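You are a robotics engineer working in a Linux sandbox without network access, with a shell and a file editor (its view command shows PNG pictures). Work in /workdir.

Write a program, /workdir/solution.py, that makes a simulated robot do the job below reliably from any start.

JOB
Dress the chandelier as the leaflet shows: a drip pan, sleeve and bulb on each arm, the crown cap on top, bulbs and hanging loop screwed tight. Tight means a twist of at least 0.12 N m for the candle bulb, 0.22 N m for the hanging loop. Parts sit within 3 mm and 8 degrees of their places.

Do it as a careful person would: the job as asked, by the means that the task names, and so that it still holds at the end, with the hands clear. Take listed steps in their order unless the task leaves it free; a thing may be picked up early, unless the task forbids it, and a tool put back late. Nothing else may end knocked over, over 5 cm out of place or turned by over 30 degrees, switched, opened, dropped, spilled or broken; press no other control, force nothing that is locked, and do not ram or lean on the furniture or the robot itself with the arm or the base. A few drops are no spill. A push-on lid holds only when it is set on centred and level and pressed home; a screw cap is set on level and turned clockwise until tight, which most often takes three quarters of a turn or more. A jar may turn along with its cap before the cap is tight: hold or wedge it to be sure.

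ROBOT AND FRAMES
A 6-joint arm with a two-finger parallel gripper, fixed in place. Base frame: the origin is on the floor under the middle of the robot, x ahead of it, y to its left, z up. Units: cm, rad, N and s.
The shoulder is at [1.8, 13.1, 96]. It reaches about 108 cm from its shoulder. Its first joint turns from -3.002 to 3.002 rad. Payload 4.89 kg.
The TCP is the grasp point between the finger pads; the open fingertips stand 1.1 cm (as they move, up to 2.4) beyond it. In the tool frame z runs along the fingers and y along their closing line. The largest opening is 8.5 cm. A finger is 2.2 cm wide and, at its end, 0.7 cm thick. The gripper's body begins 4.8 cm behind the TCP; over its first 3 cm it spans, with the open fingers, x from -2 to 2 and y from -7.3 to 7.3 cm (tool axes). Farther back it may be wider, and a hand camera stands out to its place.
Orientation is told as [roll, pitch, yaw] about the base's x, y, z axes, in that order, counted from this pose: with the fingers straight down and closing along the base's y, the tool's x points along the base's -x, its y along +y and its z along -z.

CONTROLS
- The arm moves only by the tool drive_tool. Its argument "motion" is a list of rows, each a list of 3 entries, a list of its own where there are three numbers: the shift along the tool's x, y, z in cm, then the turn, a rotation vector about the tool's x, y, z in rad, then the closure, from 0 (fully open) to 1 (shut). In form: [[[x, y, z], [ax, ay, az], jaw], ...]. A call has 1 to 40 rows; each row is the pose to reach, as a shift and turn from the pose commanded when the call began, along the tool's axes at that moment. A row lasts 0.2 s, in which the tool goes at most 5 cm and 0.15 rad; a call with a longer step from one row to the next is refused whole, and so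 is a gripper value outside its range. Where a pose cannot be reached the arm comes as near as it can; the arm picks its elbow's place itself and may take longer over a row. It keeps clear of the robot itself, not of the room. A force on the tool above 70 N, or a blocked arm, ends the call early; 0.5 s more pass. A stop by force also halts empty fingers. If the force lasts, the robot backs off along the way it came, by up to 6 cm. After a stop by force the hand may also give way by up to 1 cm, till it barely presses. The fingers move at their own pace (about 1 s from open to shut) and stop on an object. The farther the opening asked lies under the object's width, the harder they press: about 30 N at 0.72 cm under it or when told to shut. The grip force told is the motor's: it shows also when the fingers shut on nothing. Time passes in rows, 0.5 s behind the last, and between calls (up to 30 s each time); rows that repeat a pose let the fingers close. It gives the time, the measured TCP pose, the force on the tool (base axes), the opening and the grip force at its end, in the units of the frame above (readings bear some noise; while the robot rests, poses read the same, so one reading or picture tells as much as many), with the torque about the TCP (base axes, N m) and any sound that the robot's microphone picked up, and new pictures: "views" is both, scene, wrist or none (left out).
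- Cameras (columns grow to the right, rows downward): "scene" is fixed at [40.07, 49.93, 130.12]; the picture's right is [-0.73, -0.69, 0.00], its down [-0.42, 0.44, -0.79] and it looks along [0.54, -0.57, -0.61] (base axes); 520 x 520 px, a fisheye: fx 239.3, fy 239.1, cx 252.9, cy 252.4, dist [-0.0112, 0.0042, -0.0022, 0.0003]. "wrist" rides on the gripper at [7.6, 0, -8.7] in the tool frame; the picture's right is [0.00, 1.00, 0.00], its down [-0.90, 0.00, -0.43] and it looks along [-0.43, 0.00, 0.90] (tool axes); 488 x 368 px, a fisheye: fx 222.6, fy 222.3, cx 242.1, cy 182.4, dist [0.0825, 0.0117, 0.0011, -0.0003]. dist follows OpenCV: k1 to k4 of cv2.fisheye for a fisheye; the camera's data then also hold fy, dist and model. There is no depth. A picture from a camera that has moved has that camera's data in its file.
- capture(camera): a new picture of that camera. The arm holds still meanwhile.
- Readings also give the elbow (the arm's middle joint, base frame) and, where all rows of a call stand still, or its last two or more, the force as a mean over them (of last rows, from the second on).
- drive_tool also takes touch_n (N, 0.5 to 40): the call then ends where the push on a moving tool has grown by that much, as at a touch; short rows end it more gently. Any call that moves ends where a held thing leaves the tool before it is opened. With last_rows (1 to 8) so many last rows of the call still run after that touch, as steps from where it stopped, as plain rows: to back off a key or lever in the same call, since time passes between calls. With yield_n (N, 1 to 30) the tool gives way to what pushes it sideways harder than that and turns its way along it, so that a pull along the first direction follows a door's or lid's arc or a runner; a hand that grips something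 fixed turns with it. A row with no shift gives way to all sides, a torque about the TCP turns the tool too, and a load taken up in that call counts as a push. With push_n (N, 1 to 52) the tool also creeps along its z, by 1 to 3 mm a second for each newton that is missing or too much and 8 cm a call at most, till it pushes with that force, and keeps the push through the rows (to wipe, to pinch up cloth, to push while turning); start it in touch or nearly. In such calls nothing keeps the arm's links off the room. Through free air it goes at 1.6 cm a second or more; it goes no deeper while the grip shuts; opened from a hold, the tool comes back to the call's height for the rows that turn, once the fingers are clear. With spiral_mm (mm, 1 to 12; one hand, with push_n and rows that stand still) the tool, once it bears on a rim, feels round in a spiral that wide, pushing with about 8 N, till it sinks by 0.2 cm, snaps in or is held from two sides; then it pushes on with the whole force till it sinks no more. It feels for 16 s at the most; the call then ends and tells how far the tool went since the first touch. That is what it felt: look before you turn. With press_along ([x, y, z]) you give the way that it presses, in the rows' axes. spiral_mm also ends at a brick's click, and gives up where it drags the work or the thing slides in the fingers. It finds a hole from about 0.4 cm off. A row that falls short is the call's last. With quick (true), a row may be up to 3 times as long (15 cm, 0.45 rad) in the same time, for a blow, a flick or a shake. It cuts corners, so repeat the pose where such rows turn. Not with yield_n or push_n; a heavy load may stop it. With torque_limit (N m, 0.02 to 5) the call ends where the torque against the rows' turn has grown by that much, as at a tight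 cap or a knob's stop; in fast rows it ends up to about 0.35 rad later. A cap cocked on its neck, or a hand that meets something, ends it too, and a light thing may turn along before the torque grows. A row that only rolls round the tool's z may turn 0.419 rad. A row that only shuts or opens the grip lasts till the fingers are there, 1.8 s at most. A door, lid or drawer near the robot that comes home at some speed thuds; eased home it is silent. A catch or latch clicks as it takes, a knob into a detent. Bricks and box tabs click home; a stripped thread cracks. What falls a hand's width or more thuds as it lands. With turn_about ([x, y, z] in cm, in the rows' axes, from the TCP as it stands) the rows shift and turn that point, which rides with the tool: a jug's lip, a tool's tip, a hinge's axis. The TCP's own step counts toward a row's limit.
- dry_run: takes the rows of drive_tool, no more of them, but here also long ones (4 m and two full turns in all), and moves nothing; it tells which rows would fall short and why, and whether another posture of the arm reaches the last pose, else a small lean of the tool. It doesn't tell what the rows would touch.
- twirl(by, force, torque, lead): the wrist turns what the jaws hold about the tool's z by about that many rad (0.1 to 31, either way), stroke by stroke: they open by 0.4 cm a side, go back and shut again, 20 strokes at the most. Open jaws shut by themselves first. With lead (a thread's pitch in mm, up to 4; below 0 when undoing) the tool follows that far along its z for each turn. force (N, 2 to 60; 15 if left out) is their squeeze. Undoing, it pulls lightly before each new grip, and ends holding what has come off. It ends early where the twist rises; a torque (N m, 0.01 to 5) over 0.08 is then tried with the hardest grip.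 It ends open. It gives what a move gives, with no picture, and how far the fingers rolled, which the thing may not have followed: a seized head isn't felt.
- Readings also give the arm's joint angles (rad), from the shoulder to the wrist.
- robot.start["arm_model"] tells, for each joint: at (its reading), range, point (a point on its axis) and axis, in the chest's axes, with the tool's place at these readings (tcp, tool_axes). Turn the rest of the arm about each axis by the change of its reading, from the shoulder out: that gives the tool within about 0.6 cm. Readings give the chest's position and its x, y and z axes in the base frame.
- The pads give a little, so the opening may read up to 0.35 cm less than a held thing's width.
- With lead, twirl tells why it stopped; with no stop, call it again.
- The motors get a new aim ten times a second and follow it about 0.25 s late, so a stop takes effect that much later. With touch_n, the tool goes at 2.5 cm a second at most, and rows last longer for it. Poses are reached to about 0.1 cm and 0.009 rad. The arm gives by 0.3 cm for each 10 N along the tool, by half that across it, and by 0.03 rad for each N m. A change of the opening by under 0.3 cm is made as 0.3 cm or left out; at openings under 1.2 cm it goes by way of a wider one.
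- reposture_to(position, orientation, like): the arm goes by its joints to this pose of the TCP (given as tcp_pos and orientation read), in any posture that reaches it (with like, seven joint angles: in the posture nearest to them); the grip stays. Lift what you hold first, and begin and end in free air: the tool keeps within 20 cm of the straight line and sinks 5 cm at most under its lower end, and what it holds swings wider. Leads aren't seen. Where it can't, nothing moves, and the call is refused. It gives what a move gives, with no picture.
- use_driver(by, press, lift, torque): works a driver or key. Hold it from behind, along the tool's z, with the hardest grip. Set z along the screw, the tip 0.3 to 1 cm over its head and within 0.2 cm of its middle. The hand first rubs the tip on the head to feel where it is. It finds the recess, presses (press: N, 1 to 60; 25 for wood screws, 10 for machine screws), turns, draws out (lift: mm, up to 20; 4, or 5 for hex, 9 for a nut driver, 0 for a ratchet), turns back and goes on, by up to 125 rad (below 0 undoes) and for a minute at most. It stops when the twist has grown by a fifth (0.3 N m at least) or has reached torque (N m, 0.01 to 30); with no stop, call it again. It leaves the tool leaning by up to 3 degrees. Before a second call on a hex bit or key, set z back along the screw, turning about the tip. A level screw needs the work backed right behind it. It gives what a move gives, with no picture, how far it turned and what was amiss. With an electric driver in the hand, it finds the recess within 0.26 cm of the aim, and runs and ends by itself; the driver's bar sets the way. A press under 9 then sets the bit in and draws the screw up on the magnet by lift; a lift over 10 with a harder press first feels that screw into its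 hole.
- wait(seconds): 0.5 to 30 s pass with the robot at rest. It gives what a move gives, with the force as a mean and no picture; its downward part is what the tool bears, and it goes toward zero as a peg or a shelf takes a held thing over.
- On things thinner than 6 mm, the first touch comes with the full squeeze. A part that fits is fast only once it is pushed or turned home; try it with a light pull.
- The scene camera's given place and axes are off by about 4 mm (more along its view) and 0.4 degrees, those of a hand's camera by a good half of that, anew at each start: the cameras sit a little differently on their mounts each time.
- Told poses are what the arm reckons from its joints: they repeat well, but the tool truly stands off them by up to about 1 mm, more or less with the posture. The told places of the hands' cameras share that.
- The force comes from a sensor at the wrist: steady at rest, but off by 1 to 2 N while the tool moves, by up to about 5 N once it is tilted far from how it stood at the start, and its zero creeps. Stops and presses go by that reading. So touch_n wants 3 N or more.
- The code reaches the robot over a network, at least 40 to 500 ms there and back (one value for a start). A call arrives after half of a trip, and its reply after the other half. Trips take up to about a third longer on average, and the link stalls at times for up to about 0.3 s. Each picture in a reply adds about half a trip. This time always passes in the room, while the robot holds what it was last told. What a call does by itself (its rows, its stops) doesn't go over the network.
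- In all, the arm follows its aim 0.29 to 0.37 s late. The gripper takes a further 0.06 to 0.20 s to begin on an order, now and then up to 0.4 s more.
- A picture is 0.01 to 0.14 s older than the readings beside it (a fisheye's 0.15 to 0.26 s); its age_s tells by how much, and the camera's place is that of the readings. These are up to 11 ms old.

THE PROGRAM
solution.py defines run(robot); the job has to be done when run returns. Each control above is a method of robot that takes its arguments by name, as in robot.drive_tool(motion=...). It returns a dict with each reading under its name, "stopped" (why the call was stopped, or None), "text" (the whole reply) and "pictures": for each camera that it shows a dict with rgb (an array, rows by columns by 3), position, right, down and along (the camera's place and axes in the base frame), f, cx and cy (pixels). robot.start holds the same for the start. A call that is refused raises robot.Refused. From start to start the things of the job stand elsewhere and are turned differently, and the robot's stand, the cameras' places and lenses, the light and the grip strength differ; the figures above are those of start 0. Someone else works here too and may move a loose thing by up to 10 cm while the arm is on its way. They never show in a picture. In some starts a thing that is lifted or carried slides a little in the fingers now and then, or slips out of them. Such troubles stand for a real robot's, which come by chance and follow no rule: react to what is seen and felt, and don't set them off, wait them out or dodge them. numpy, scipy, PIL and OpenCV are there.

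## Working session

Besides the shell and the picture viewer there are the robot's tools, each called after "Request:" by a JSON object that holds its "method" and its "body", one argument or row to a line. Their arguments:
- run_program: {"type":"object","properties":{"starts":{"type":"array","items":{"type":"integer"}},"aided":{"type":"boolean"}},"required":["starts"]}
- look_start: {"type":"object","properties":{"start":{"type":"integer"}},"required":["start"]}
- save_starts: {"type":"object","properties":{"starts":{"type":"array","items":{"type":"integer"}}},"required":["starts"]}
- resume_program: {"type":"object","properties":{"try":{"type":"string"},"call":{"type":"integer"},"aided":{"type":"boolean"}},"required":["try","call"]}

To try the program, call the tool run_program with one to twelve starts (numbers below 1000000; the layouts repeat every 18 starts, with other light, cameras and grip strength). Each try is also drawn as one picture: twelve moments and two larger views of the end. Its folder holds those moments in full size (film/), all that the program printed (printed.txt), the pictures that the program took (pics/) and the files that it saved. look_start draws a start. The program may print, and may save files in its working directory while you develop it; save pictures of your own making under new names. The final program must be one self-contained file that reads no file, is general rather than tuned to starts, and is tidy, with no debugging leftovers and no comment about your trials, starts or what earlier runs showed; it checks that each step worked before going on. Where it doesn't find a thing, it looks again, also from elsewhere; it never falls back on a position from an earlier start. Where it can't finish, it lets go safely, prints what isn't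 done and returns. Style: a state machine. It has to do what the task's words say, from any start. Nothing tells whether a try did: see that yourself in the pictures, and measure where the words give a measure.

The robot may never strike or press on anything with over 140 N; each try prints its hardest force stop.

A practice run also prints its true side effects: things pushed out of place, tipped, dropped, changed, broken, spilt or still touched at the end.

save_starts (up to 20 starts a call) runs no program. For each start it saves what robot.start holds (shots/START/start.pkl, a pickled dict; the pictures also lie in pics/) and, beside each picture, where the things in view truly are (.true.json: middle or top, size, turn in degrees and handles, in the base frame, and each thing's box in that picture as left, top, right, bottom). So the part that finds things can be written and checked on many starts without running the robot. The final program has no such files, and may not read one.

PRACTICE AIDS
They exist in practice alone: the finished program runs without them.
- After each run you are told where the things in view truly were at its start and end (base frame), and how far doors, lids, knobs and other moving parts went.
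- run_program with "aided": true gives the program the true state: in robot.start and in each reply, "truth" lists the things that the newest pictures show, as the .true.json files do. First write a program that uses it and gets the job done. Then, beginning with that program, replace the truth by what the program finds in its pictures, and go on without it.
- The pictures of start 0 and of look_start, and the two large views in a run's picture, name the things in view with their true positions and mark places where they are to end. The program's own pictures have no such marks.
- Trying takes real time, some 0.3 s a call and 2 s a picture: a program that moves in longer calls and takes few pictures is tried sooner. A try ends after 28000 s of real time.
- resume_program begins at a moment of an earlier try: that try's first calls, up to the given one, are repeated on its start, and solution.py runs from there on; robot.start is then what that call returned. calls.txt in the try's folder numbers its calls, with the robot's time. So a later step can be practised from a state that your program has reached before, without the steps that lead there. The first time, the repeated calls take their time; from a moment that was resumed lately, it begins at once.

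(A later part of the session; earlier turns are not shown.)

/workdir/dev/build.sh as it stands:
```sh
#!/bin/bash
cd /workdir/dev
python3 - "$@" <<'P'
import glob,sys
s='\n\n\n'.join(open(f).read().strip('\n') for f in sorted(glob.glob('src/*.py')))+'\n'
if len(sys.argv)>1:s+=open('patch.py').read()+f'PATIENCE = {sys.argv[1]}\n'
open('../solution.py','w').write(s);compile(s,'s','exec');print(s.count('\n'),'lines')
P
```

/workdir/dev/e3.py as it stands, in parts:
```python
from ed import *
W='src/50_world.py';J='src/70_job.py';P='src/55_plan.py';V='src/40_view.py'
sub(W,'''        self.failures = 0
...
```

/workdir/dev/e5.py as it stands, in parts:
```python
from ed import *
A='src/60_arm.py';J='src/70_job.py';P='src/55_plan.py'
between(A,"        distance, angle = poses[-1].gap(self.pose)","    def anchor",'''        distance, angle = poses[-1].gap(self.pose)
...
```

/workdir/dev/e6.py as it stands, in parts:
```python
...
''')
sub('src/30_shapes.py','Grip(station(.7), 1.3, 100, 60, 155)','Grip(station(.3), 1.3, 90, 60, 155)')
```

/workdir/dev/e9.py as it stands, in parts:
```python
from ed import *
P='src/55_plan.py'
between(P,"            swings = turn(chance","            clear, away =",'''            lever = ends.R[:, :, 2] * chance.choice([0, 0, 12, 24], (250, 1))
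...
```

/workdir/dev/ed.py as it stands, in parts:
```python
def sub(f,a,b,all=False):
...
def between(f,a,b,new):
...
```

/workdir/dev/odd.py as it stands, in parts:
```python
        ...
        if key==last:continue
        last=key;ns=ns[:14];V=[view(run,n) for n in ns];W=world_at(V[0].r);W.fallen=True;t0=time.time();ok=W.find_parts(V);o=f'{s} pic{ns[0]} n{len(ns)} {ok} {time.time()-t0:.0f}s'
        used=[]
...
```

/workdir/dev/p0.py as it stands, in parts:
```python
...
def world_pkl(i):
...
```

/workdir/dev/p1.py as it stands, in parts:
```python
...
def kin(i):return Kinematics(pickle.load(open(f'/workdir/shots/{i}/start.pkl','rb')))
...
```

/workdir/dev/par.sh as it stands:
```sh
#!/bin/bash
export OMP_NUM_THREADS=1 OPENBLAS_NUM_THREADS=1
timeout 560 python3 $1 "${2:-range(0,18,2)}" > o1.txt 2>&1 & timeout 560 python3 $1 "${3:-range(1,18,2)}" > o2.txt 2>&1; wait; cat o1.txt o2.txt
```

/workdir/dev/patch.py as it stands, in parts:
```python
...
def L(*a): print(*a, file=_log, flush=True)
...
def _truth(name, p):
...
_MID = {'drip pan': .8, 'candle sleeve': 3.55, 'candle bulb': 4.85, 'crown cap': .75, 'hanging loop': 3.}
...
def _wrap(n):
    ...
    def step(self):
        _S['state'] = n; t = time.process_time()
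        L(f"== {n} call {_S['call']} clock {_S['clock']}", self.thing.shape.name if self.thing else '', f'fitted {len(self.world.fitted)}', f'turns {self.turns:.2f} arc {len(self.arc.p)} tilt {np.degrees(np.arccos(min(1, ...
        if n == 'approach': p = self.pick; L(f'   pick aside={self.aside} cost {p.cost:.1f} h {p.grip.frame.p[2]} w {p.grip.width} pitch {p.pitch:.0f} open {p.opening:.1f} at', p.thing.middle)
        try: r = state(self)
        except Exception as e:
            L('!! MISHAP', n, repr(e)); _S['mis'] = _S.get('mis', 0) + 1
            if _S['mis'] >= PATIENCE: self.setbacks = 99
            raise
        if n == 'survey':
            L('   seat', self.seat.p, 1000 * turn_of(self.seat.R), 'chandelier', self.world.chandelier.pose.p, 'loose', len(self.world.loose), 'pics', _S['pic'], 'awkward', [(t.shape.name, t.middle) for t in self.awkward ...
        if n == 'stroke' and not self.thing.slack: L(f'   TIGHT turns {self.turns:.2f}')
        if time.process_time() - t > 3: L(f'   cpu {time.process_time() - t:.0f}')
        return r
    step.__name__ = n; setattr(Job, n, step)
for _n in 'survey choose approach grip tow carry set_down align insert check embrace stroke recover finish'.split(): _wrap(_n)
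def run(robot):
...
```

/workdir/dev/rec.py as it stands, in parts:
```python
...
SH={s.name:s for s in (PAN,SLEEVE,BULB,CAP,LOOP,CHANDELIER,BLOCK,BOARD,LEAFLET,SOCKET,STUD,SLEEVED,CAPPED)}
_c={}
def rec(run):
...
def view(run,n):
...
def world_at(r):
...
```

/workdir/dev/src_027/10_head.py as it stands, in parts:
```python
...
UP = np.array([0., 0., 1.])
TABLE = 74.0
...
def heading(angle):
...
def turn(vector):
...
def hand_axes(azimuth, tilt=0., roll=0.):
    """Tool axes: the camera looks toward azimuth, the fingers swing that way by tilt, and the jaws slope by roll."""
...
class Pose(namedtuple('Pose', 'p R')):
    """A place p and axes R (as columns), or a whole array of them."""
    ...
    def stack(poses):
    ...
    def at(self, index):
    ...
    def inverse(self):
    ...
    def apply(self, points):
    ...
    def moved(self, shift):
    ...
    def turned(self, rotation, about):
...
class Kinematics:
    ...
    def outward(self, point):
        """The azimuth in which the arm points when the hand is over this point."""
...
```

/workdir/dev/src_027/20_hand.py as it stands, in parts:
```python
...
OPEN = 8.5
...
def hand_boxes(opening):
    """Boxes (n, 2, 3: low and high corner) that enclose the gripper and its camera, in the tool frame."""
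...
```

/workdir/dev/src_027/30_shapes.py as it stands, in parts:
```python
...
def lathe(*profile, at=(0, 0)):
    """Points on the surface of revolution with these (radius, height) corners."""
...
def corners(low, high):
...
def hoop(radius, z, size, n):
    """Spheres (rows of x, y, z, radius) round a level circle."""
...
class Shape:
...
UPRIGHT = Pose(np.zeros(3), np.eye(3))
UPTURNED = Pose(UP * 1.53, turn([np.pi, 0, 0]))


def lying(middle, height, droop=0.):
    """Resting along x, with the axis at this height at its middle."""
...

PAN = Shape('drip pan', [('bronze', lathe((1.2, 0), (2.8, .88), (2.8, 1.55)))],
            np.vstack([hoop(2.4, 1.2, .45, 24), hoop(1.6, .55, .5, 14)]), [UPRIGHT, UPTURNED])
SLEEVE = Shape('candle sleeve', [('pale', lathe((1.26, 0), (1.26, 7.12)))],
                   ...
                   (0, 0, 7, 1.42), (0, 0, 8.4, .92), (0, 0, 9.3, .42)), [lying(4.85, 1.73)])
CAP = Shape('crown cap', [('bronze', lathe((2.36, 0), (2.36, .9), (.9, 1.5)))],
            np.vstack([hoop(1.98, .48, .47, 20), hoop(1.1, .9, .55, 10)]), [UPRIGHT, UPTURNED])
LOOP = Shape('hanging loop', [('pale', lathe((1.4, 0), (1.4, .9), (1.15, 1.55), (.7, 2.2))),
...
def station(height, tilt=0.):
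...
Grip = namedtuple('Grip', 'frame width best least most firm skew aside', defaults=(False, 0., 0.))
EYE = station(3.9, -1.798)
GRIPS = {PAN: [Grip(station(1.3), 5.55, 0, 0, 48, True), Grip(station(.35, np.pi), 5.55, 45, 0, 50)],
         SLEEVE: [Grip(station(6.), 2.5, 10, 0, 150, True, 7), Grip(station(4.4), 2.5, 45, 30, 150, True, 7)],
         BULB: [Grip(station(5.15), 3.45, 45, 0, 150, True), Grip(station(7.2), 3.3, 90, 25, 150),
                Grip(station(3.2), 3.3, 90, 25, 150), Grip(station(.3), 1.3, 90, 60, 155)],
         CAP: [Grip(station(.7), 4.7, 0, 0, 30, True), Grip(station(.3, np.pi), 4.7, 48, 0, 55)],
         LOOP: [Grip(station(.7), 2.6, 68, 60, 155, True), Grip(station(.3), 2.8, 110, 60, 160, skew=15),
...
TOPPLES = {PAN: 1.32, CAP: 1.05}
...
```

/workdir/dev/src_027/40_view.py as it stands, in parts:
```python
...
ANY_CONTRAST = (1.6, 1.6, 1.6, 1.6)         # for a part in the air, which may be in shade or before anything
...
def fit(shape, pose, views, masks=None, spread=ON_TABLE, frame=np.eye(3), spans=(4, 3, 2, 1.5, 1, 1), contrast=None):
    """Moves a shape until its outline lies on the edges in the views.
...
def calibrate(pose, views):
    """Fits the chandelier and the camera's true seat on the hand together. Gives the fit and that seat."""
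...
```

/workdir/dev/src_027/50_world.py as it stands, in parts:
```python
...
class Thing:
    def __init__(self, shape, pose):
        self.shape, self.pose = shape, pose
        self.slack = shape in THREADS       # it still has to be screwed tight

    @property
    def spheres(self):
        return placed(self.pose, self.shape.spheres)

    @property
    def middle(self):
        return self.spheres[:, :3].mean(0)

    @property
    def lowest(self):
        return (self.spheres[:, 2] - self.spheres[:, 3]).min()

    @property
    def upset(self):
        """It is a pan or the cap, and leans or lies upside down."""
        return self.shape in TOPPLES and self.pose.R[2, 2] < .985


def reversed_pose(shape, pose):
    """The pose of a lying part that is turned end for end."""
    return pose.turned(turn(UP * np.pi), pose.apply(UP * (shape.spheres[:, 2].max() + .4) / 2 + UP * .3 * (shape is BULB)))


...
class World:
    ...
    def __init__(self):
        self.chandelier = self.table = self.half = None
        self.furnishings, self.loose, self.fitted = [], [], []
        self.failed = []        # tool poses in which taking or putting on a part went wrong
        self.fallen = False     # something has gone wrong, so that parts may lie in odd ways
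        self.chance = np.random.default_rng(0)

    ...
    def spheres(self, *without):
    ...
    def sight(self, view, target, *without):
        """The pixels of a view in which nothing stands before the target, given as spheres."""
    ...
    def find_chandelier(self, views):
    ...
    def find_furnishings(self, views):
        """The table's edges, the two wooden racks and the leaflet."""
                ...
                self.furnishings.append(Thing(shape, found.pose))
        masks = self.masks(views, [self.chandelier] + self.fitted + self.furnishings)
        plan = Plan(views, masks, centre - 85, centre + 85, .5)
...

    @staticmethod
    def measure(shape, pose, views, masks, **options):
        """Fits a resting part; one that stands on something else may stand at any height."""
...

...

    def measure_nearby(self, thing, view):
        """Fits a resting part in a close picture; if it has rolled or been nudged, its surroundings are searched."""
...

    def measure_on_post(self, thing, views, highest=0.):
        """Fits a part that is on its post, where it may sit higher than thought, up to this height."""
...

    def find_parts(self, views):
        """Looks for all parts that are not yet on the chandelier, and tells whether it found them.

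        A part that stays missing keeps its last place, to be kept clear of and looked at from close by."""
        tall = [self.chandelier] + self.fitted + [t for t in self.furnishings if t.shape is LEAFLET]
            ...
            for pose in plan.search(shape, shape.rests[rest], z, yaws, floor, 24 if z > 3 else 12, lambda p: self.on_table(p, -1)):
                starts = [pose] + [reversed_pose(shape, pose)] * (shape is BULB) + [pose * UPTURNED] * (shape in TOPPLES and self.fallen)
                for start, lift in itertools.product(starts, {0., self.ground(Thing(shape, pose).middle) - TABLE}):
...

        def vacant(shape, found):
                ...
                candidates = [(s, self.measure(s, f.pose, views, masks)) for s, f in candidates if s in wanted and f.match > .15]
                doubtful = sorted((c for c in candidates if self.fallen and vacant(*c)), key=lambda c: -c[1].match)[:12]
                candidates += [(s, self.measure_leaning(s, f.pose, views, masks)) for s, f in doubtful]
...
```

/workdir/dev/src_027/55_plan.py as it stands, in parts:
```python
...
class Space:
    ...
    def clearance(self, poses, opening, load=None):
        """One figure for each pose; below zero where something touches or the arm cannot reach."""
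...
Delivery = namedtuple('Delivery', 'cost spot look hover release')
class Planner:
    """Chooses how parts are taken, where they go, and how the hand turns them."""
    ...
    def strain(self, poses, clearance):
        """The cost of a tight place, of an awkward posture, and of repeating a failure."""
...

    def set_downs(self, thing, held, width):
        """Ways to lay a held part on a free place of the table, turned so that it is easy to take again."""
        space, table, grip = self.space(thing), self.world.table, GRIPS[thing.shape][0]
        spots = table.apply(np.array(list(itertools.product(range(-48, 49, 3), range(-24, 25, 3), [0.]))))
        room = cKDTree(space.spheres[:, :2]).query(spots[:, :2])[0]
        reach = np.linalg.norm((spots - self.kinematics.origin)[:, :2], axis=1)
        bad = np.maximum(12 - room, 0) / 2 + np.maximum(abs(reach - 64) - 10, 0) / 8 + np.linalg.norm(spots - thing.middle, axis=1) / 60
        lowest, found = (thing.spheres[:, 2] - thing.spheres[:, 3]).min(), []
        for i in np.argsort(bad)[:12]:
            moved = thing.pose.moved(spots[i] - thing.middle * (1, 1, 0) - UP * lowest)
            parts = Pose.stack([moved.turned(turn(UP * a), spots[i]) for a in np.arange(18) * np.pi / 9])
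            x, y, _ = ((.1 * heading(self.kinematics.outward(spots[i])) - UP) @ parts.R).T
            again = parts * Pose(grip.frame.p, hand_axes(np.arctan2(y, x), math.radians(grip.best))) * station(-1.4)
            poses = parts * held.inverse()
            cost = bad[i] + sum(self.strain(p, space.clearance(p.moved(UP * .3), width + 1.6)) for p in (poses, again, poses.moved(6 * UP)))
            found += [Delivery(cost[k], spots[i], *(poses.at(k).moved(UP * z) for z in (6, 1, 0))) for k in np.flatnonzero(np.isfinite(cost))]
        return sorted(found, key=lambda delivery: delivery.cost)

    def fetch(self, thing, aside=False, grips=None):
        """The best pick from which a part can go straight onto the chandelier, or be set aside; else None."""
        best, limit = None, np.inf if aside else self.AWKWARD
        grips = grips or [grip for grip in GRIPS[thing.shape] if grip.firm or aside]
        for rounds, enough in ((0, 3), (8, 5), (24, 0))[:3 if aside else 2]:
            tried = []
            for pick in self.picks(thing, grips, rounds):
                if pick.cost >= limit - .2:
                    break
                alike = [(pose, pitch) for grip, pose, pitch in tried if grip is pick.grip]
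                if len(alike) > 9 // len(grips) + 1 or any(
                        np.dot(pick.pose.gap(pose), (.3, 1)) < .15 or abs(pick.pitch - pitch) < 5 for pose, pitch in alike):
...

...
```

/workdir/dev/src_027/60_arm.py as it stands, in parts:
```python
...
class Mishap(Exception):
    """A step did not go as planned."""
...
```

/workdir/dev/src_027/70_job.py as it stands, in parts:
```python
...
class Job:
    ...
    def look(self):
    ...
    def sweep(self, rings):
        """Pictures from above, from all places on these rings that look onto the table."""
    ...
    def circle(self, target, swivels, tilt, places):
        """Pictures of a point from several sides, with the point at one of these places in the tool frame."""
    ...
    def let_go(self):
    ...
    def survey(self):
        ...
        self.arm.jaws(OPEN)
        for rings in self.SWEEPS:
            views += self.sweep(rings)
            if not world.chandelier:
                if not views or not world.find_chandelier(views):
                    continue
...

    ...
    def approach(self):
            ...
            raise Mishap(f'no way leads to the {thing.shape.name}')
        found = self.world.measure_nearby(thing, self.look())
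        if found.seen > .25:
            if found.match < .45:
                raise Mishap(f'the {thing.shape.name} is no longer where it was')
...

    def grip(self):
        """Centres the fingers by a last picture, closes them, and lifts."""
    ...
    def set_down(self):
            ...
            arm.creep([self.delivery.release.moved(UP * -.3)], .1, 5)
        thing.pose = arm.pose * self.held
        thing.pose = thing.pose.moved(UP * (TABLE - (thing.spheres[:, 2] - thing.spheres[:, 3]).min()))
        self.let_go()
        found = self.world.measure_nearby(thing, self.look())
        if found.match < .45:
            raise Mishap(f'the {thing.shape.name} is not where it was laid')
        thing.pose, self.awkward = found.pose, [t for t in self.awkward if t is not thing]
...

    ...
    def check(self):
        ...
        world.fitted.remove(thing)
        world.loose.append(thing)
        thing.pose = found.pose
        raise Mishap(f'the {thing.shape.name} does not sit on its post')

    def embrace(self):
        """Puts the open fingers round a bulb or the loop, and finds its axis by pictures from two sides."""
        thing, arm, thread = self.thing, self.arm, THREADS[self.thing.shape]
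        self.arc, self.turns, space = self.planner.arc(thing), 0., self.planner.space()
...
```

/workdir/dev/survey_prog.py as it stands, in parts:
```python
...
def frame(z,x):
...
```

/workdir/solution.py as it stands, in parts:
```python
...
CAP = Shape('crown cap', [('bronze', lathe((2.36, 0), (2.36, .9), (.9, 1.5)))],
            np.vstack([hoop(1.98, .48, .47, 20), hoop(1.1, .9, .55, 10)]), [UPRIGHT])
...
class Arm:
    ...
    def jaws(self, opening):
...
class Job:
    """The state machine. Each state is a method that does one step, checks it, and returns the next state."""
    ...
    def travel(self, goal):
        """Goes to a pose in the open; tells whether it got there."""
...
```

```bash
cd /workdir/dev; cat > e11.py <<'E'
from ed import *
f='src/30_shapes.py'
sub(f,'''UPTURNED = Pose(UP * 1.53, turn([np.pi, 0, 0]))


''','''

def upside_down(height):
    return Pose(UP * height, turn([np.pi, 0, 0]))


''')
sub(f,'lathe((1.2, 0), (2.8, .88), (2.8, 1.55))','lathe((1.9, 0), (2.81, .75), (2.81, 1.6))')
sub(f,'hoop(1.6, .55, .5, 14)]), [UPRIGHT, UPTURNED])','hoop(1.6, .55, .5, 14)]), [UPRIGHT, upside_down(1.6)])')
sub(f,'lathe((2.36, 0), (2.36, .9), (.9, 1.5))','lathe((2.38, 0), (2.38, .91), (.9, 1.5))')
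sub(f,'hoop(1.1, .9, .55, 10)]), [UPRIGHT, UPTURNED])','hoop(1.1, .9, .55, 10)]), [UPRIGHT, upside_down(1.5)])')
sub(f,'Grip(station(.35, np.pi), 5.55, 45, 0, 50)','Grip(station(.4, np.pi), 5.55, 45, 0, 50)')
f='src/50_world.py'
between(f,'''    @property
    def upset(self):''','def reversed_pose','''    @property
    def upturned(self):
        return self.shape in TOPPLES and self.pose.R[2, 2] < 0

    @property
    def leaning(self):
        """It rests in none of its usual ways."""
        tilts = np.arccos(np.clip([pose.R[2, 2] for pose in [self.pose, UPRIGHT] + self.shape.rests], -1, 1))
        return abs(tilts[1:] - tilts[0]).min() > .13


''')
sub(f,"        self.fallen = False     # something has gone wrong, so that parts may lie in odd ways\n","")
between(f,'    def measure(shape','''    @staticmethod
    def measure_leaning''','''    def measure(shape, pose, views, masks, spans=(4, 3, 2, 1.5, 1, 1)):
        """Fits a resting part, either way up; one that rests on something else may be at any height."""
        thing, contrast = Thing(shape, pose), ANY_CONTRAST if pose.p[2] > TABLE + 7 else None
        rise, lean = (.2, .06) if thing.leaning else (.1, .01) if thing.lowest > TABLE + .3 else (.005, 1e-4)
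        spread = (1, 1, rise, lean, lean, 1 if abs(pose.R[2, 2]) < .9 else 1e-4)
        fits = [fit(shape, pose, views, masks, spread, spans=spans, contrast=contrast)]
        if shape in TOPPLES and not thing.leaning:
            fits.append(fit(shape, pose * shape.rests[1], views, masks, spread, spans=(8, 6) + spans, contrast=contrast))
        return max((f._replace(match=f.match - .1 * Thing(shape, f.pose).upturned) for f in fits), key=lambda f: f.match)

''')
sub(f,'def find_parts(self, views):','def find_parts(self, views, leaning):')
sub(f," + [pose * UPTURNED] * (shape in TOPPLES and self.fallen)","")
sub(f,"if self.fallen and vacant(*c)","if leaning and vacant(*c)")
sub(f,'''and tells whether it found them.

''','''also for leaning ones if so told; tells whether it found them.

''')
f='src/55_plan.py'
between(f,'    def set_downs(','    def fetch(','''    def set_downs(self, thing, held, width):
        """Ways to lay a held part on a free place of the table, turned so that it is easy to take again.

        A part that lay upside down is stood on edge, so far over that it falls the right way up."""
        space, table, grip, found = self.space(thing), self.world.table, GRIPS[thing.shape][0], []
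        tool = thing.pose * held.inverse()
        if thing.upturned:
            tilted = hand_axes(0, np.radians(sorted(range(-90, 91), key=abs)))
            enough = (tilted @ held.R)[:, 2, 2] > math.cos(TOPPLES[thing.shape])
            if not enough.any():
                return []
            tool = Pose(tool.p, tilted[enough.argmax()])
        part, body = Thing(thing.shape, tool * held), tool.apply(np.vstack([corners(*box) for box in hand_boxes(OPEN)[-5:]]))
        foot = np.append(part.middle[:2], min(part.lowest, body[:, 2].min() - 1.1) if thing.upturned else part.lowest)
        spots = table.apply(np.array(list(itertools.product(range(-48, 49, 3), range(-24, 25, 3), [0.]))))
        room = cKDTree(space.spheres[:, :2]).query(spots[:, :2])[0]
        reach = np.linalg.norm((spots - self.kinematics.origin)[:, :2], axis=1)
        bad = np.maximum(12 - room, 0) / 2 + np.maximum(abs(reach - 64) - 10, 0) / 8 + np.linalg.norm(spots - thing.middle, axis=1) / 60
        for i in np.argsort(bad)[:12]:
            parts = Pose.stack([part.pose.moved(spots[i] - foot).turned(turn(UP * a), spots[i]) for a in np.arange(18) * np.pi / 9])
            x, y, _ = ((.1 * heading(self.kinematics.outward(spots[i])) - UP) @ parts.R).T
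            again = parts * Pose(grip.frame.p, hand_axes(np.arctan2(y, x), math.radians(grip.best))) * station(-1.4)
            poses = parts * held.inverse()
            needed = [poses, poses.moved(6 * UP)] + [again] * (not part.leaning)
            cost = bad[i] + sum(self.strain(p, space.clearance(p.moved(UP * .3), width + 1.6)) for p in needed)
            found += [Delivery(cost[k], spots[i], *(poses.at(k).moved(UP * z) for z in (6, 1, 0))) for k in np.flatnonzero(np.isfinite(cost))]
        return sorted(found, key=lambda delivery: delivery.cost)

''')
sub(f,'''        best, limit = None, np.inf if aside else self.AWKWARD
''','''        if thing.shape in TOPPLES and thing.leaning and not aside:
            return None
        best, limit = None, np.inf if aside else self.AWKWARD
''')
f='src/70_job.py'
between(f,'        for rings in self.SWEEPS:','        if not world.chandelier:\n            raise','''        for count, rings in enumerate(self.SWEEPS):
            views += self.sweep(rings)
            if not world.chandelier:
                if not views or not world.find_chandelier(views):
                    continue
                views += self.circle(world.chandelier.pose.p + 14 * UP, (-150, -80, 80, 150), -.1, [(-15, 0, 20), (-11, 0, 20), (-7, 0, 21)])
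                found, self.seat = calibrate(world.chandelier.pose, views)
                world.chandelier.pose = found.pose
            elif count == 1:
                views += self.circle(world.chandelier.pose.p, (-150, -90, -30, 30, 90, 150), .1, [(-16, 0, 26), (-14, 0, 33), (-8, 0, 36)])
            world.find_furnishings(views)
            if world.find_parts(views, leaning=count > 0):
                break
''')
between(f,'''        thing.pose = arm.pose * self.held
        thing.pose = thing.pose.moved''','''        found = self.world.measure_nearby(thing, self.look())
        if found.match < .45:
            raise Mishap(f'the {thing.shape.name} is not where it was laid''','''        thing.pose = arm.pose * self.held
        thing.pose = thing.pose.moved(UP * (TABLE - thing.lowest))
        self.let_go()
        if thing.leaning:
            return self.survey
''')
E
python3 e11.py; sed -i 's/W.fallen=True;t0=time.time();ok=W.find_parts(V)/t0=time.time();ok=W.find_parts(V,False) or W.find_parts(V,True)/' odd.py; grep -n "find_parts" *.py | head; ./build.sh 14; cat lib.py | head -30; ./par.sh odd.py "[69,56,58,57]" "[59,66,54,55]"
```

```text
e11.py:45:sub(f,'def find_parts(self, views):','def find_parts(self, views, leaning):')
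e11.py:100:            if world.find_parts(views, leaning=count > 0):
e3.py:12:between(W,'    def measure(self','    def find_parts','''    @staticmethod
e3.py:125:sub(J,'''            if not world.find_parts(views):
e3.py:126:''','''            if world.find_parts(views):
e3.py:267:sub('lib.py',"return V,W,W.find_parts(V)","return V,W,not W.find_parts(V)")
lib.py:39:    return V,W,not W.find_parts(V)
odd.py:23:        last=key;ns=ns[:14];V=[view(run,n) for n in ns];W=world_at(V[0].r);t0=time.time();ok=W.find_parts(V,False) or W.find_parts(V,True);o=f'{s} pic{ns[0]} n{len(ns)} {ok} {time.time()-t0:.0f}s'
tm.py:6:T('furn',lambda:W.find_furnishings(V));T('parts',lambda:W.find_parts(V));P=Planner(kin(i),W);T('awk',lambda:[P.outlook(t).fetch(t) for t in W.loose]);print(len(V))
1713 lines
import glob,pickle,sys,time
sys.path.insert(0,'/workdir/dev')
for f in sorted(glob.glob('/workdir/dev/src/*.py')):exec(compile(open(f).read(),f,'exec'))
from truth import truth
from mont import mont
np.set_printoptions(precision=3,suppress=True,linewidth=220)
def load(path,skip=0):
    S=pickle.load(open(path,'rb'))[skip:];V=[];blue=None
    for s in S:
        v=View(s,blue,Pose(s['tcp'],s['R']) if 'scene' not in str(s['tag']) else None,s.get('w',8.5));v.raw=s['rgb'];v.tag=s['tag'];V.append(v)
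        if v.tool is not None:blue=v.blue
    return V
def survey(i):return load(f'/workdir/data/survey{i}.pkl',2)
def draw(v,items=(),spheres=None,k=2,mask=None):
    im=cv2.resize(v.raw[:,:,::-1],None,fx=k,fy=k,interpolation=cv2.INTER_CUBIC)
    if mask is not None:im[cv2.resize(mask,None,fx=k,fy=k,interpolation=cv2.INTER_NEAREST)==0,2]=110
    for shape,pose,col in items:
        p=v.outline(shape,pose)[0]
        for u in np.rint((v.pixels(p)+.5)*k-.5).astype(int):
            if 0<=u[0]<im.shape[1] and 0<=u[1]<im.shape[0]:im[u[1],u[0]]=col
    if spheres is not None:
        for s in spheres:
            u=(v.pixels(s[:3])+.5)*k-.5;cv2.circle(im,(int(u[0]*16),int(u[1]*16)),int(16*k*s[3]*v.focal[0]/np.linalg.norm(s[:3]-v.camera.p)),(0,255,0),1,cv2.LINE_AA,4)
    return im

KIND={'pan':PAN,'sleeve':SLEEVE,'cap':CAP,'bulb':BULB,'loop':LOOP}
def rect(v,o,u,w,ur,wr,res=.03,grid=1):
    a,b=np.meshgrid(np.arange(*ur,res),np.arange(wr[1],wr[0],-res))
    im=cv2.remap(v.raw[:,:,::-1].copy(),v.pixels(o+a[...,None]*u+b[...,None]*w).astype(np.float32),None,cv2.INTER_CUBIC)
    f=lambda x,y:(int(round((x-ur[0])/res)),int(round((wr[1]-y)/res)))
69 pic17 n10 True 6s | loop z75.3 t90: d0.4 t103
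69 pic50 n10 True 6s | pan z75.5 t165: d0.8 t0
69 pic62 n10 True 9s | pan z75.7 t32: d0.9 t0 | pan z75.5 t165: d0.8 t0
69 pic74 n10 True 7s | pan z75.7 t32: d0.9 t0 | pan z74.8 t180: d0.1 t0
69 pic89 n10 True 6s | pan z75.7 t32: d0.9 t0 | pan z74.8 t180: d0.2 t0 | pan z75.5 t24: d0.4 t0
69 pic109 n10 True 8s | pan z75.7 t32: d0.9 t0 | pan z82.4 t180: d0.2 t0 | pan z75.5 t24: d0.4 t0
69 pic122 n10 True 6s | pan z75.7 t32: d0.9 t0 | pan z74.8 t180: d0.3 t0 | pan z75.5 t24: d0.3 t1
69 pic134 n14 True 10s | pan z75.5 t25: d0.8 t0 | pan z74.8 t180: d0.3 t0 | pan z75.6 t26: d0.4 t1
69 pic185 n10 True 11s | pan z75.5 t25: d0.7 t0 | pan z82.4 t180: d0.2 t0 | pan z75.6 t26: d0.3 t1
69 pic198 n14 False 19s | pan z75.5 t24: d0.2 t25 | pan z75.6 t29: d0.3 t1 | EXTRA pan [ 47. -40.  83.]
56 pic27 n14 True 8s
56 pic118 n14 True 9s | pan z74.8 t180: d0.1 t0
56 pic154 n14 True 9s
56 pic170 n14 True 8s | pan z74.8 t180: d0.1 t0
56 pic186 n14 True 9s
58 pic26 n13 True 9s
58 pic41 n13 True 11s
58 pic103 n13 True 2s
57 pic22 n12 True 6s
59 pic29 n12 True 8s | pan z91.0 t0: d18.7 t0 | EXTRA pan [50. 25. 75.]
59 pic121 n12 True 9s | pan z74.8 t180: d0.1 t180 | pan z82.4 t180: d0.3 t0 | pan z75.3 t169: d0.6 t0
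59 pic145 n12 True 7s | pan z75.6 t163: d0.8 t0 | pan z82.4 t180: d0.5 t0 | pan z83.5 t179: d0.2 t0
59 pic159 n12 True 10s | pan z74.8 t180: d0.1 t180 | pan z82.4 t180: d0.6 t0 | pan z83.5 t179: d0.2 t0
59 pic180 n12 True 7s | pan z85.1 t180: d2.7 t180 | pan z82.4 t180: d0.7 t0 | pan z83.5 t179: d0.2 t0 | EXTRA pan [54. -2. 82.]
59 pic194 n12 True 9s | pan z82.4 t180: d0.8 t0 | pan z83.5 t179: d0.2 t0
59 pic208 n12 True 12s | pan z104.8 t9: d30.4 t0 | pan z82.4 t180: d0.8 t0 | pan z83.5 t179: d0.2 t0 | EXTRA pan [58. -7. 75.]
59 pic229 n12 True 11s | pan z82.4 t180: d0.2 t180 | pan z82.4 t180: d0.8 t0 | pan z83.5 t179: d0.2 t0
59 pic250 n12 True 11s | pan z84.4 t180: d1.5 t0 | pan z82.4 t180: d0.8 t0 | pan z83.5 t179: d0.2 t0
59 pic273 n14 True 11s | pan z82.4 t180: d0.8 t0 | pan z82.4 t180: d0.8 t0 | pan z83.5 t179: d0.2 t0
59 pic311 n12 True 7s | pan z84.4 t179: d2.0 t180 | pan z82.4 t180: d0.8 t1 | pan z83.5 t179: d0.2 t0 | EXTRA pan [54. -2. 82.]
59 pic332 n12 True 8s | pan z82.4 t180: d0.2 t180 | pan z82.4 t180: d0.8 t1 | pan z83.5 t179: d0.2 t0
59 pic356 n12 True 8s | pan z85.1 t179: d2.7 t180 | pan z82.4 t180: d0.8 t1 | pan z83.5 t179: d0.2 t0 | EXTRA pan [54. -2. 82.]
66 pic27 n11 True 8s | pan z76.6 t128: d1.3 t0
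66 pic135 n14 True 9s | pan z74.8 t0: d23.1 t0 | pan z76.6 t128: d2.5 t0 | EXTRA pan [109. -64.  75.] | EXTRA pan [ 52. -69.  75.]
66 pic170 n14 True 10s | pan z74.8 t180: d0.0 t0 | pan z82.4 t180: d0.1 t1
66 pic197 n14 True 20s | pan z76.9 t32: d14.2 t10 | pan z82.4 t180: d0.1 t0 | EXTRA pan [ 70. -37.  82.]
54 pic30 n14 True 7s
55 pic29 n13 True 9s
```

```bash
cd /workdir/dev; cat > f5.py <<'E'
from rec import *
I=[];LB=[]
for run in eval(sys.argv[1]):
    o={}
    for n,r in enumerate(rec(run),1):
        if r['state'] in('approach','grip') and r['fits'] and r['fits'][0][0] in('drip pan','crown cap'):
            name,a,b=r['fits'][0];sh=SH[name];pose=Pose(*a)
            T=[t for t in r['truth'] or [] if t['name']==name and np.linalg.norm((t['centre']-pose.p)[:2])<2]
            if not T or T[0]['centre'][2]>80:continue
            v=view(run,n);W=world_at(r)
            th=min((t for t in W.loose+W.fitted if t.shape is sh),key=lambda t:np.linalg.norm(t.pose.p-pose.p));th.pose=pose
            m=[W.sight(v,th.spheres,th)]
            H=Shape('h',[('dark',lathe((1.03,.15)) if sh is PAN else lathe((.55,1.4)))],sh.spheres,[])
            hole=lambda p:fit(H,p,[v],m,(.05,.05,.08,1e-4,1e-4,1e-4),spans=(3,2,1.5),contrast=ANY_CONTRAST).match
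            S=(8,6,4,3,2,1.5,1,1);f=fit(sh,pose,[v],m,spans=S);g=fit(sh,pose*sh.rests[1],[v],m,spans=S)
            k=(name[-3:],r['state'][:2],'up' if T[0]['tilt']<6 else 'dn' if T[0]['tilt']>174 else f"ln{T[0]['tilt']}")
            b=max(f,g,key=lambda x:x.match);tw=b.pose*upside_down(2.35 if sh is PAN else .91)
            o.setdefault(k,[]).append(np.array([f.match,g.match,hole(f.pose),hole(g.pose),hole(tw)]))
    print(run,*[f"{' '.join(k)} n{len(v)} {(min if k[2]=='up' else max)(v,key=lambda x:x[2]-max(x[3],x[4]*(k[2]=='up'))).round(2)}" for k,v in sorted(o.items())],sep='\n   ',flush=True)
    import rec as RR;RR._c.clear()
E
./par.sh f5.py "['027_start56','027_start59','027_start66','027_start69']" "['027_start55','026_start47','026_start50','026_start51']"
```

```text
027_start56
   cap ap up n1 [0.76 0.5  0.83 0.15 0.18]
   cap gr up n1 [0.89 0.4  0.87 0.12 0.  ]
   pan ap dn n2 [0.47 0.96 0.76 0.88 0.51]
   pan ap up n13 [0.92 0.76 0.82 0.17 0.17]
   pan gr dn n2 [0.4  0.96 0.5  0.92 0.45]
   pan gr up n12 [0.88 0.4  0.37 0.24 0.25]
027_start59
   cap ap up n1 [0.71 0.55 0.77 0.23 0.19]
   cap gr up n1 [0.93 0.42 0.84 0.05 0.01]
   pan ap dn n3 [0.47 0.75 0.12 0.71 0.06]
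   pan ap ln163 n1 [0.58 0.43 0.11 0.03 0.04]
   pan ap ln169 n1 [0.84 0.55 0.19 0.86 0.31]
   pan ap up n5 [0.79 0.59 0.59 0.41 0.15]
   pan gr dn n3 [0.44 0.68 0.24 0.85 0.15]
   pan gr ln163 n1 [0.57 0.32 0.1  0.29 0.1 ]
   pan gr ln169 n1 [0.7  0.45 0.1  0.66 0.25]
   pan gr up n5 [0.67 0.45 0.3  0.33 0.56]
027_start66
   pan ap dn n1 [0.46 0.79 0.12 0.72 0.12]
   pan ap ln128 n3 [0.4  0.44 0.17 0.24 0.14]
   pan ap up n6 [0.94 0.42 0.9  0.52 0.38]
   pan gr dn n1 [0.44 0.86 0.15 0.86 0.09]
   pan gr ln128 n2 [0.23 0.22 0.15 0.24 0.15]
   pan gr up n6 [0.89 0.39 0.44 0.34 0.25]
027_start69
   pan ap dn n2 [0.47 0.88 0.21 0.86 0.14]
   pan ap up n6 [0.78 0.45 0.49 0.1  0.36]
   pan gr dn n2 [0.44 0.91 0.16 0.9  0.  ]
   pan gr up n6 [0.86 0.36 0.44 0.26 0.28]
027_start55
   pan ap up n5 [0.82 0.47 0.42 0.4  0.17]
   pan gr up n5 [0.74 0.49 0.31 0.19 0.56]
026_start47
   cap ap up n1 [0.7  0.48 0.81 0.21 0.21]
   cap gr up n1 [0.92 0.43 0.86 0.13 0.09]
   pan ap up n5 [0.7  0.75 0.89 0.23 0.68]
   pan gr up n4 [0.89 0.46 0.9  0.26 0.31]
026_start50
   cap ap up n1 [0.94 0.86 0.75 0.31 0.3 ]
   cap gr up n1 [0.68 0.44 0.8  0.17 0.19]
   pan ap up n4 [0.95 0.52 0.88 0.55 0.38]
   pan gr up n4 [0.9  0.46 0.9  0.21 0.27]
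026_start51
   cap ap up n1 [0.94 0.81 0.79 0.81 0.8 ]
   cap gr up n1 [0.94 0.41 0.88 0.2  0.08]
   pan ap up n4 [0.87 0.49 0.38 0.29 0.4 ]
   pan gr up n4 [0.89 0.38 0.46 0.24 0.24]
```

```bash
cd /workdir/dev; cat > f6.py <<'E'
import glob,re,numpy as np,collections
D=collections.defaultdict(list)
for f in glob.glob('/workdir/runs/02[456]_*/log.txt'):
    st=''
    for l in open(f):
        if l.startswith('=='):st=l.split()[1]
        m=re.match(r'   (near|post|hand) pic(\d+) (\w+ \w+) match ([\d.-]+) seen ([\d.]+)',l)
        if m and float(m.group(5))>.25:D[m.group(1),st,m.group(3)].append(float(m.group(4)))
for k,v in sorted(D.items()):print(k,len(v),np.sort(v)[:8],np.median(v))
E
python3 f6.py
```

```text
('hand', 'align', 'candle bulb') 79 [0.26 0.28 0.29 0.4  0.42 0.45 0.45 0.55] 0.69
('hand', 'align', 'candle sleeve') 77 [0.65 0.66 0.67 0.67 0.67 0.69 0.7  0.7 ] 0.84
('hand', 'align', 'crown cap') 18 [0.77 0.78 0.8  0.82 0.84 0.85 0.85 0.86] 0.885
('hand', 'align', 'drip pan') 83 [0.69 0.69 0.71 0.74 0.76 0.77 0.77 0.77] 0.89
('hand', 'align', 'hanging loop') 3 [0.52 0.58 0.81] 0.58
('hand', 'tow', 'candle sleeve') 1 [0.85] 0.85
('near', 'approach', 'candle bulb') 121 [0.   0.   0.01 0.03 0.69 0.71 0.72 0.72] 0.84
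('near', 'approach', 'candle sleeve') 79 [0.65 0.71 0.74 0.75 0.75 0.78 0.79 0.79] 0.93
('near', 'approach', 'crown cap') 22 [0.   0.7  0.72 0.72 0.72 0.72 0.73 0.74] 0.75
('near', 'approach', 'drip pan') 85 [0.01 0.62 0.63 0.63 0.64 0.64 0.65 0.65] 0.84
('near', 'approach', 'hanging loop') 33 [0.33 0.47 0.68 0.72 0.79 0.82 0.84 0.84] 0.88
('near', 'grip', 'candle bulb') 114 [0.02 0.25 0.41 0.45 0.45 0.49 0.49 0.51] 0.76
('near', 'grip', 'candle sleeve') 79 [0.43 0.66 0.67 0.69 0.71 0.71 0.74 0.75] 0.86
('near', 'grip', 'crown cap') 21 [0.55 0.67 0.71 0.72 0.73 0.73 0.75 0.75] 0.81
('near', 'grip', 'drip pan') 84 [0.03 0.53 0.57 0.57 0.58 0.59 0.6  0.61] 0.72
('near', 'grip', 'hanging loop') 32 [0.36 0.63 0.72 0.73 0.75 0.77 0.78 0.8 ] 0.835
('near', 'set_down', 'candle bulb') 32 [0.69 0.72 0.73 0.74 0.74 0.75 0.75 0.76] 0.79
('near', 'set_down', 'candle sleeve') 2 [0.88 0.9 ] 0.89
('near', 'set_down', 'crown cap') 2 [0.73 0.74] 0.735
('near', 'set_down', 'drip pan') 2 [0.81 0.82] 0.815
('near', 'set_down', 'hanging loop') 6 [0.83 0.84 0.85 0.86 0.88 0.88] 0.855
('post', 'check', 'candle bulb') 153 [0.49 0.53 0.53 0.54 0.54 0.56 0.57 0.58] 0.82
('post', 'check', 'candle sleeve') 76 [0.7  0.7  0.71 0.71 0.73 0.74 0.74 0.76] 0.91
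('post', 'check', 'crown cap') 18 [0.7  0.74 0.76 0.77 0.79 0.79 0.82 0.82] 0.835
('post', 'check', 'drip pan') 79 [0.59 0.66 0.71 0.71 0.71 0.72 0.72 0.73] 0.87
('post', 'check', 'hanging loop') 38 [0.44 0.44 0.47 0.48 0.5  0.53 0.54 0.59] 0.76
('post', 'embrace', 'candle bulb') 76 [0.67 0.72 0.72 0.73 0.73 0.74 0.74 0.75] 0.82
('post', 'embrace', 'hanging loop') 17 [0.39 0.39 0.49 0.69 0.74 0.75 0.79 0.79] 0.81
```

```bash
cd /workdir/dev; cat > e12.py <<'E'
from ed import *
f='src/50_world.py'
sub(f,'''screwed tight

''','''screwed tight
        self.studied = False                # it has been measured from several sides

''')
between(f,'''        fits = [fit(shape, pose, views, masks, spread, spans=spans, contrast=contrast)]''','    def measure_nearby','''        fits = [fit(shape, pose, views, masks, spread, spans=spans, contrast=contrast)]
        if shape in TOPPLES and not thing.leaning:
            fits.append(fit(shape, pose * shape.rests[1], views, masks, spread, spans=(8, 6) + spans, contrast=contrast))
        fits = [f._replace(match=f.match - .1 * Thing(shape, f.pose).upturned) for f in fits]
        return max(fits, key=lambda f: f.match - .3 * abs(Thing(shape, f.pose).lowest - thing.lowest))

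    @staticmethod
    def measure_leaning(shape, pose, views, masks):
        """Fits a part that may have come to rest on something, at any slant."""
        def loosely(start, spans):
            found = fit(shape, start, views, masks, (1, 1, 1, .4, .4, .4), spans=spans)
            return found._replace(match=found.match - .1 - (Thing(shape, found.pose).lowest < TABLE - .35))
        middle, sides = Thing(shape, pose).middle, [pose] + [pose * shape.rests[-1]] * (shape in TOPPLES)
        starts = [side.turned(turn(slant * heading(i * np.pi / 2)), middle).moved(UP * rise)
                  for side in sides for slant, rise, i in [(0, .7, 0), (0, 2.6, 0)] + [(.45, 1., i) for i in range(4)]]
        rough = sorted((loosely(start, (8, 5, 4, 3, 2)) for start in starts), key=lambda f: f.match)[-3:]
        return max((loosely(found.pose, (2, 1.5, 1, 1)) for found in rough), key=lambda f: f.match)

''')
f='src/70_job.py'
sub(f,'''            if found.match < .45:
                raise Mishap(f'the {thing.shape.name} is no longer where it was')
            shift,''','''            if found.match < (.4 if thing.studied else .62):
                return self.study
            shift,''')
sub(f,'''    def grip(self):''','''    def study(self):
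        """Looks from several sides at a part that does not show as expected: it may lean on something, or be gone."""
        thing, world = self.thing, self.world
        views = [self.look()] + self.circle(thing.middle, (-130, -45, 45, 130), .3, [(2, 0, 10), (0, 0, 16), (-2, 0, 26)])
        masks = [world.sight(view, thing.spheres, thing) for view in views]
        found = max((measure(thing.shape, thing.pose, views, masks) for measure in (world.measure, world.measure_leaning)),
                    key=lambda f: f.match)
        if found.match < .3:
            world.loose.remove(thing)
        if found.match < .45 or thing.studied:
            raise Mishap(f'the {thing.shape.name} is no longer where it was')
        thing.pose, thing.studied = found.pose, True
        return self.choose

    def grip(self):''')
sub(f,'''        world.loose.append(thing)
        thing.pose = found.pose
''','''        world.loose.append(thing)
        if thing.shape in TOPPLES:
            thing.pose = thing.pose * upside_down(.4 if thing.shape is PAN else 1.5)
            flipped = world.measure_on_post(thing, views)
            found = flipped if flipped.match > found.match - .05 else found
        thing.pose = found.pose
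''')
sub('patch.py',"approach grip tow","approach study grip tow")
sub('patch.py',"        if n == 'stroke' and not","        if n == 'study': t_ = self.thing; L('   studied', t_.pose.apply(UP * _MID[t_.shape.name]), np.degrees(np.arccos(t_.pose.R[2, 2])).round(), _truth(t_.shape.name, t_.middle))\n        if n == 'stroke' and not")
sub('lib.py',"W.find_parts(V)","W.find_parts(V,False)")
E
python3 e12.py; ./build.sh 14; cat p0.py p4.py; cat > f7.py <<'E'
from p0 import *
for i in eval(sys.argv[1]):
    W=world_pkl(i);P=Planner(kin(i),W);o=[]
    for t in [t for t in W.loose if t.shape in TOPPLES]:
        p=t.pose;t.pose=p*t.shape.rests[1];t0=time.time();k=P.fetch(t,True)
        if k:
            held=k.pose.inverse()*k.part;e=P.set_downs(t,held,k.grip.width)[0];q=Thing(t.shape,e.release*held)
            o.append(f"{t.shape.name[-3:]} c{k.cost:.1f} p{k.pitch:.0f} hand{np.degrees(np.arccos(-e.release.R[2,2])):.0f} lift{q.lowest-74:.1f} {time.time()-t0:.0f}s")
        else:o.append(f"{t.shape.name[-3:]} NONE {time.time()-t0:.0f}s")
        t.pose=p
    print(i,' | '.join(o),flush=True)
E
./par.sh f7.py "[0,2,4]" "[1,3,5]"
```

```text
1735 lines
from lib import *
SH={s.name:s for s in (PAN,SLEEVE,BULB,CAP,LOOP,CHANDELIER,BLOCK,BOARD,LEAFLET)}
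def world_pkl(i):
    c,f,l,t,h=pickle.load(open(f'/workdir/data/world{i}.pkl','rb'));W=World()
    g=lambda ts:[Thing(SH[n],Pose(p,R)) for n,p,R in ts]
    W.chandelier=g(c)[0];W.furnishings=g(f);W.loose=g(l);W.table=Pose(*t);W.half=h
    if i==10:W.loose.append(Thing(SLEEVE,Pose(np.array([59.8,-1.1,74.]),np.eye(3))))
    if i==14:W.loose.append(Thing(SLEEVE,Pose(np.array([78.1,3.,75.15]),np.eye(3))))
    return W
def top(W,k=4.4,extra=None):
    im=np.full((int(80*k),int(128*k),3),255,np.uint8);T=W.table.inverse()
    f=lambda p:(int((p[0]+64)*k*16),int((40-p[1])*k*16))
    cv2.rectangle(im,f((-60,-35)),f((60,35)),(220,190,160),-1,8,4)
    col={PAN:(40,90,140),SLEEVE:(0,160,0),BULB:(255,255,255),CAP:(0,0,255),LOOP:(255,0,255),CHANDELIER:(0,0,0),BLOCK:(100,170,210),BOARD:(130,200,240),LEAFLET:(180,180,180)}
    for t in W.furnishings+W.loose+W.fitted+[W.chandelier]:
        for s in placed(T,t.spheres):cv2.circle(im,f(s),int(s[3]*k*16),col[t.shape],-1,cv2.LINE_AA,4)
    for r in (60,80,90):cv2.circle(im,f(T.apply(np.array([6,0,74.]))),int(r*k*16),(0,200,255),1,cv2.LINE_AA,4)
    return im
if __name__=='__main__':
    mont([top(world_pkl(i)) for i in range(18)],'m.png',3,1)
from p1 import *
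for i in eval(sys.argv[1]):
    W=world_pkl(i);P=Planner(kin(i),W);t0=time.time();o=f'{i}:'
    for t in sorted(W.loose,key=lambda t:ORDER.index(t.shape)):
        O=P.outlook(t);p=O.fetch(t);n=t.shape.name.split()[1][0]
        if p:o+=f" {n}{p.pitch:.0f}/{p.cost:.1f}";continue
        f=lambda p:f"{p.grip.frame.p[2]},{p.pitch:.0f}/{p.cost:.1f}" if p else 'NONE'
        o+=f" [{n}{t.middle[:2].round()} now {f(P.fetch(t,True))} later {f(O.fetch(t,True))}]"
    print(o,f'{time.time()-t0:.0f}s',flush=True)
Traceback (most recent call last):
  File "/workdir/dev/f7.py", line 3, in <module>
    W=world_pkl(i);P=Planner(kin(i),W);o=[]
                             ^^^
NameError: name 'kin' is not defined. Did you mean: 'bin'?
Traceback (most recent call last):
  File "/workdir/dev/f7.py", line 3, in <module>
    W=world_pkl(i);P=Planner(kin(i),W);o=[]
                             ^^^
NameError: name 'kin' is not defined. Did you mean: 'bin'?
```

```bash
cd /workdir/dev; sed -i 's/from p0 import/from p1 import/' f7.py; ./par.sh f7.py "[0,2,4]" "[1,3,5]"
```

```text
0 pan c1.9 p40 hand65 lift0.9 1s | pan c1.9 p40 hand65 lift0.9 1s | pan c1.9 p40 hand65 lift0.9 0s | cap c2.0 p40 hand80 lift3.8 0s | pan c1.9 p40 hand65 lift0.9 0s
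2 pan c1.9 p40 hand65 lift0.9 0s | pan c4.3 p41 hand64 lift0.1 3s | pan c2.6 p20 hand85 lift3.9 0s | pan c1.9 p40 hand65 lift0.9 0s | cap NONE 4s
4 pan c1.9 p40 hand65 lift0.9 0s | pan c1.9 p40 hand65 lift0.9 2s | pan c1.9 p40 hand65 lift0.9 0s | pan c1.9 p40 hand65 lift0.9 1s | cap c2.0 p40 hand80 lift3.8 0s
1 pan c2.3 p30 hand75 lift2.5 0s | pan c1.9 p40 hand65 lift0.9 0s | pan c1.9 p40 hand65 lift0.9 1s | pan c1.9 p40 hand65 lift0.9 1s | cap c1.9 p44 hand76 lift3.2 1s
3 pan c1.9 p40 hand65 lift0.9 0s | pan c1.9 p40 hand65 lift0.9 1s | pan c1.9 p40 hand65 lift0.9 1s | pan c1.9 p40 hand65 lift0.9 1s | cap c4.8 p-38 hand83 lift8.3 3s
5 pan c1.9 p40 hand65 lift0.9 0s | pan c1.9 p40 hand65 lift0.9 0s | pan c1.9 p40 hand65 lift0.9 0s | pan c1.9 p40 hand65 lift0.9 0s | cap c2.0 p40 hand80 lift3.8 0s
```

```bash
cd /workdir/dev; cat > patch3.py <<'E'
_rng = np.random.default_rng(int(time.time() * 1e6) % 99991)
_carry, _survey, _choose = Job.carry, Job.survey, Job.choose
_S.update(pan=0, cap=0)
def carry(self):
    t = self.thing
    if t.shape is PAN and not self.aside and _S['pan'] < 6 and _rng.random() < .65 or t.shape is CAP and _S['cap'] < 3 and not t.upturned:
        ends = self.planner.set_downs(t, self.held, self.pick.grip.width)
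        if ends and self.travel(ends[0].look.moved(UP * 10).turned(turn(ends[0].look.R[:, 1] * -.35), ends[0].look.p)):
            L('DROP', t.shape.name, self.arm.pose.p, 'tilt', np.degrees(np.arccos((self.arm.pose * self.held).R[2, 2])).round()); self.arm.jaws(self.arm.opening + .8); _S['pan' if t.shape is PAN else 'cap'] += 1; self.venture = None; _S['mis'] = _S.get('mis', 0) - 1; self.setbacks = 0
            raise Mishap('dropped')
    return _carry(self)
def survey(self):
    r = _survey(self)
    if _S['cap'] < 3: self.awkward += [t for t in self.world.loose if t.shape is CAP]
    for t in _S['truth'] or []:
        if t['name'] in _MID:
            c = [(np.linalg.norm(x.pose.apply(UP * _MID[x.shape.name]) - t['centre']), x) for x in self.world.loose + self.world.fitted if x.shape.name == t['name']]
            d = min([x[0] for x in c] + [99]); odd = min(abs(t['tilt'] - a) for a in {'candle sleeve': (0, 90, 180), 'candle bulb': (0, 90), 'hanging loop': (0, 103)}.get(t['name'], (0,))) > 6
            if d > .6 or odd: L('ODD', t['name'], t['centre'], t['tilt'], f'd {d:.1f} pic', _S['pic'])
    return r
def choose(self):
    if len(self.world.fitted) >= 4: return self.finish
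    return _choose(self)
Job.carry, Job.survey, Job.choose = carry, survey, choose
E
./build.sh 8; cat patch3.py >> ../solution.py
```

```text
1735 lines
```

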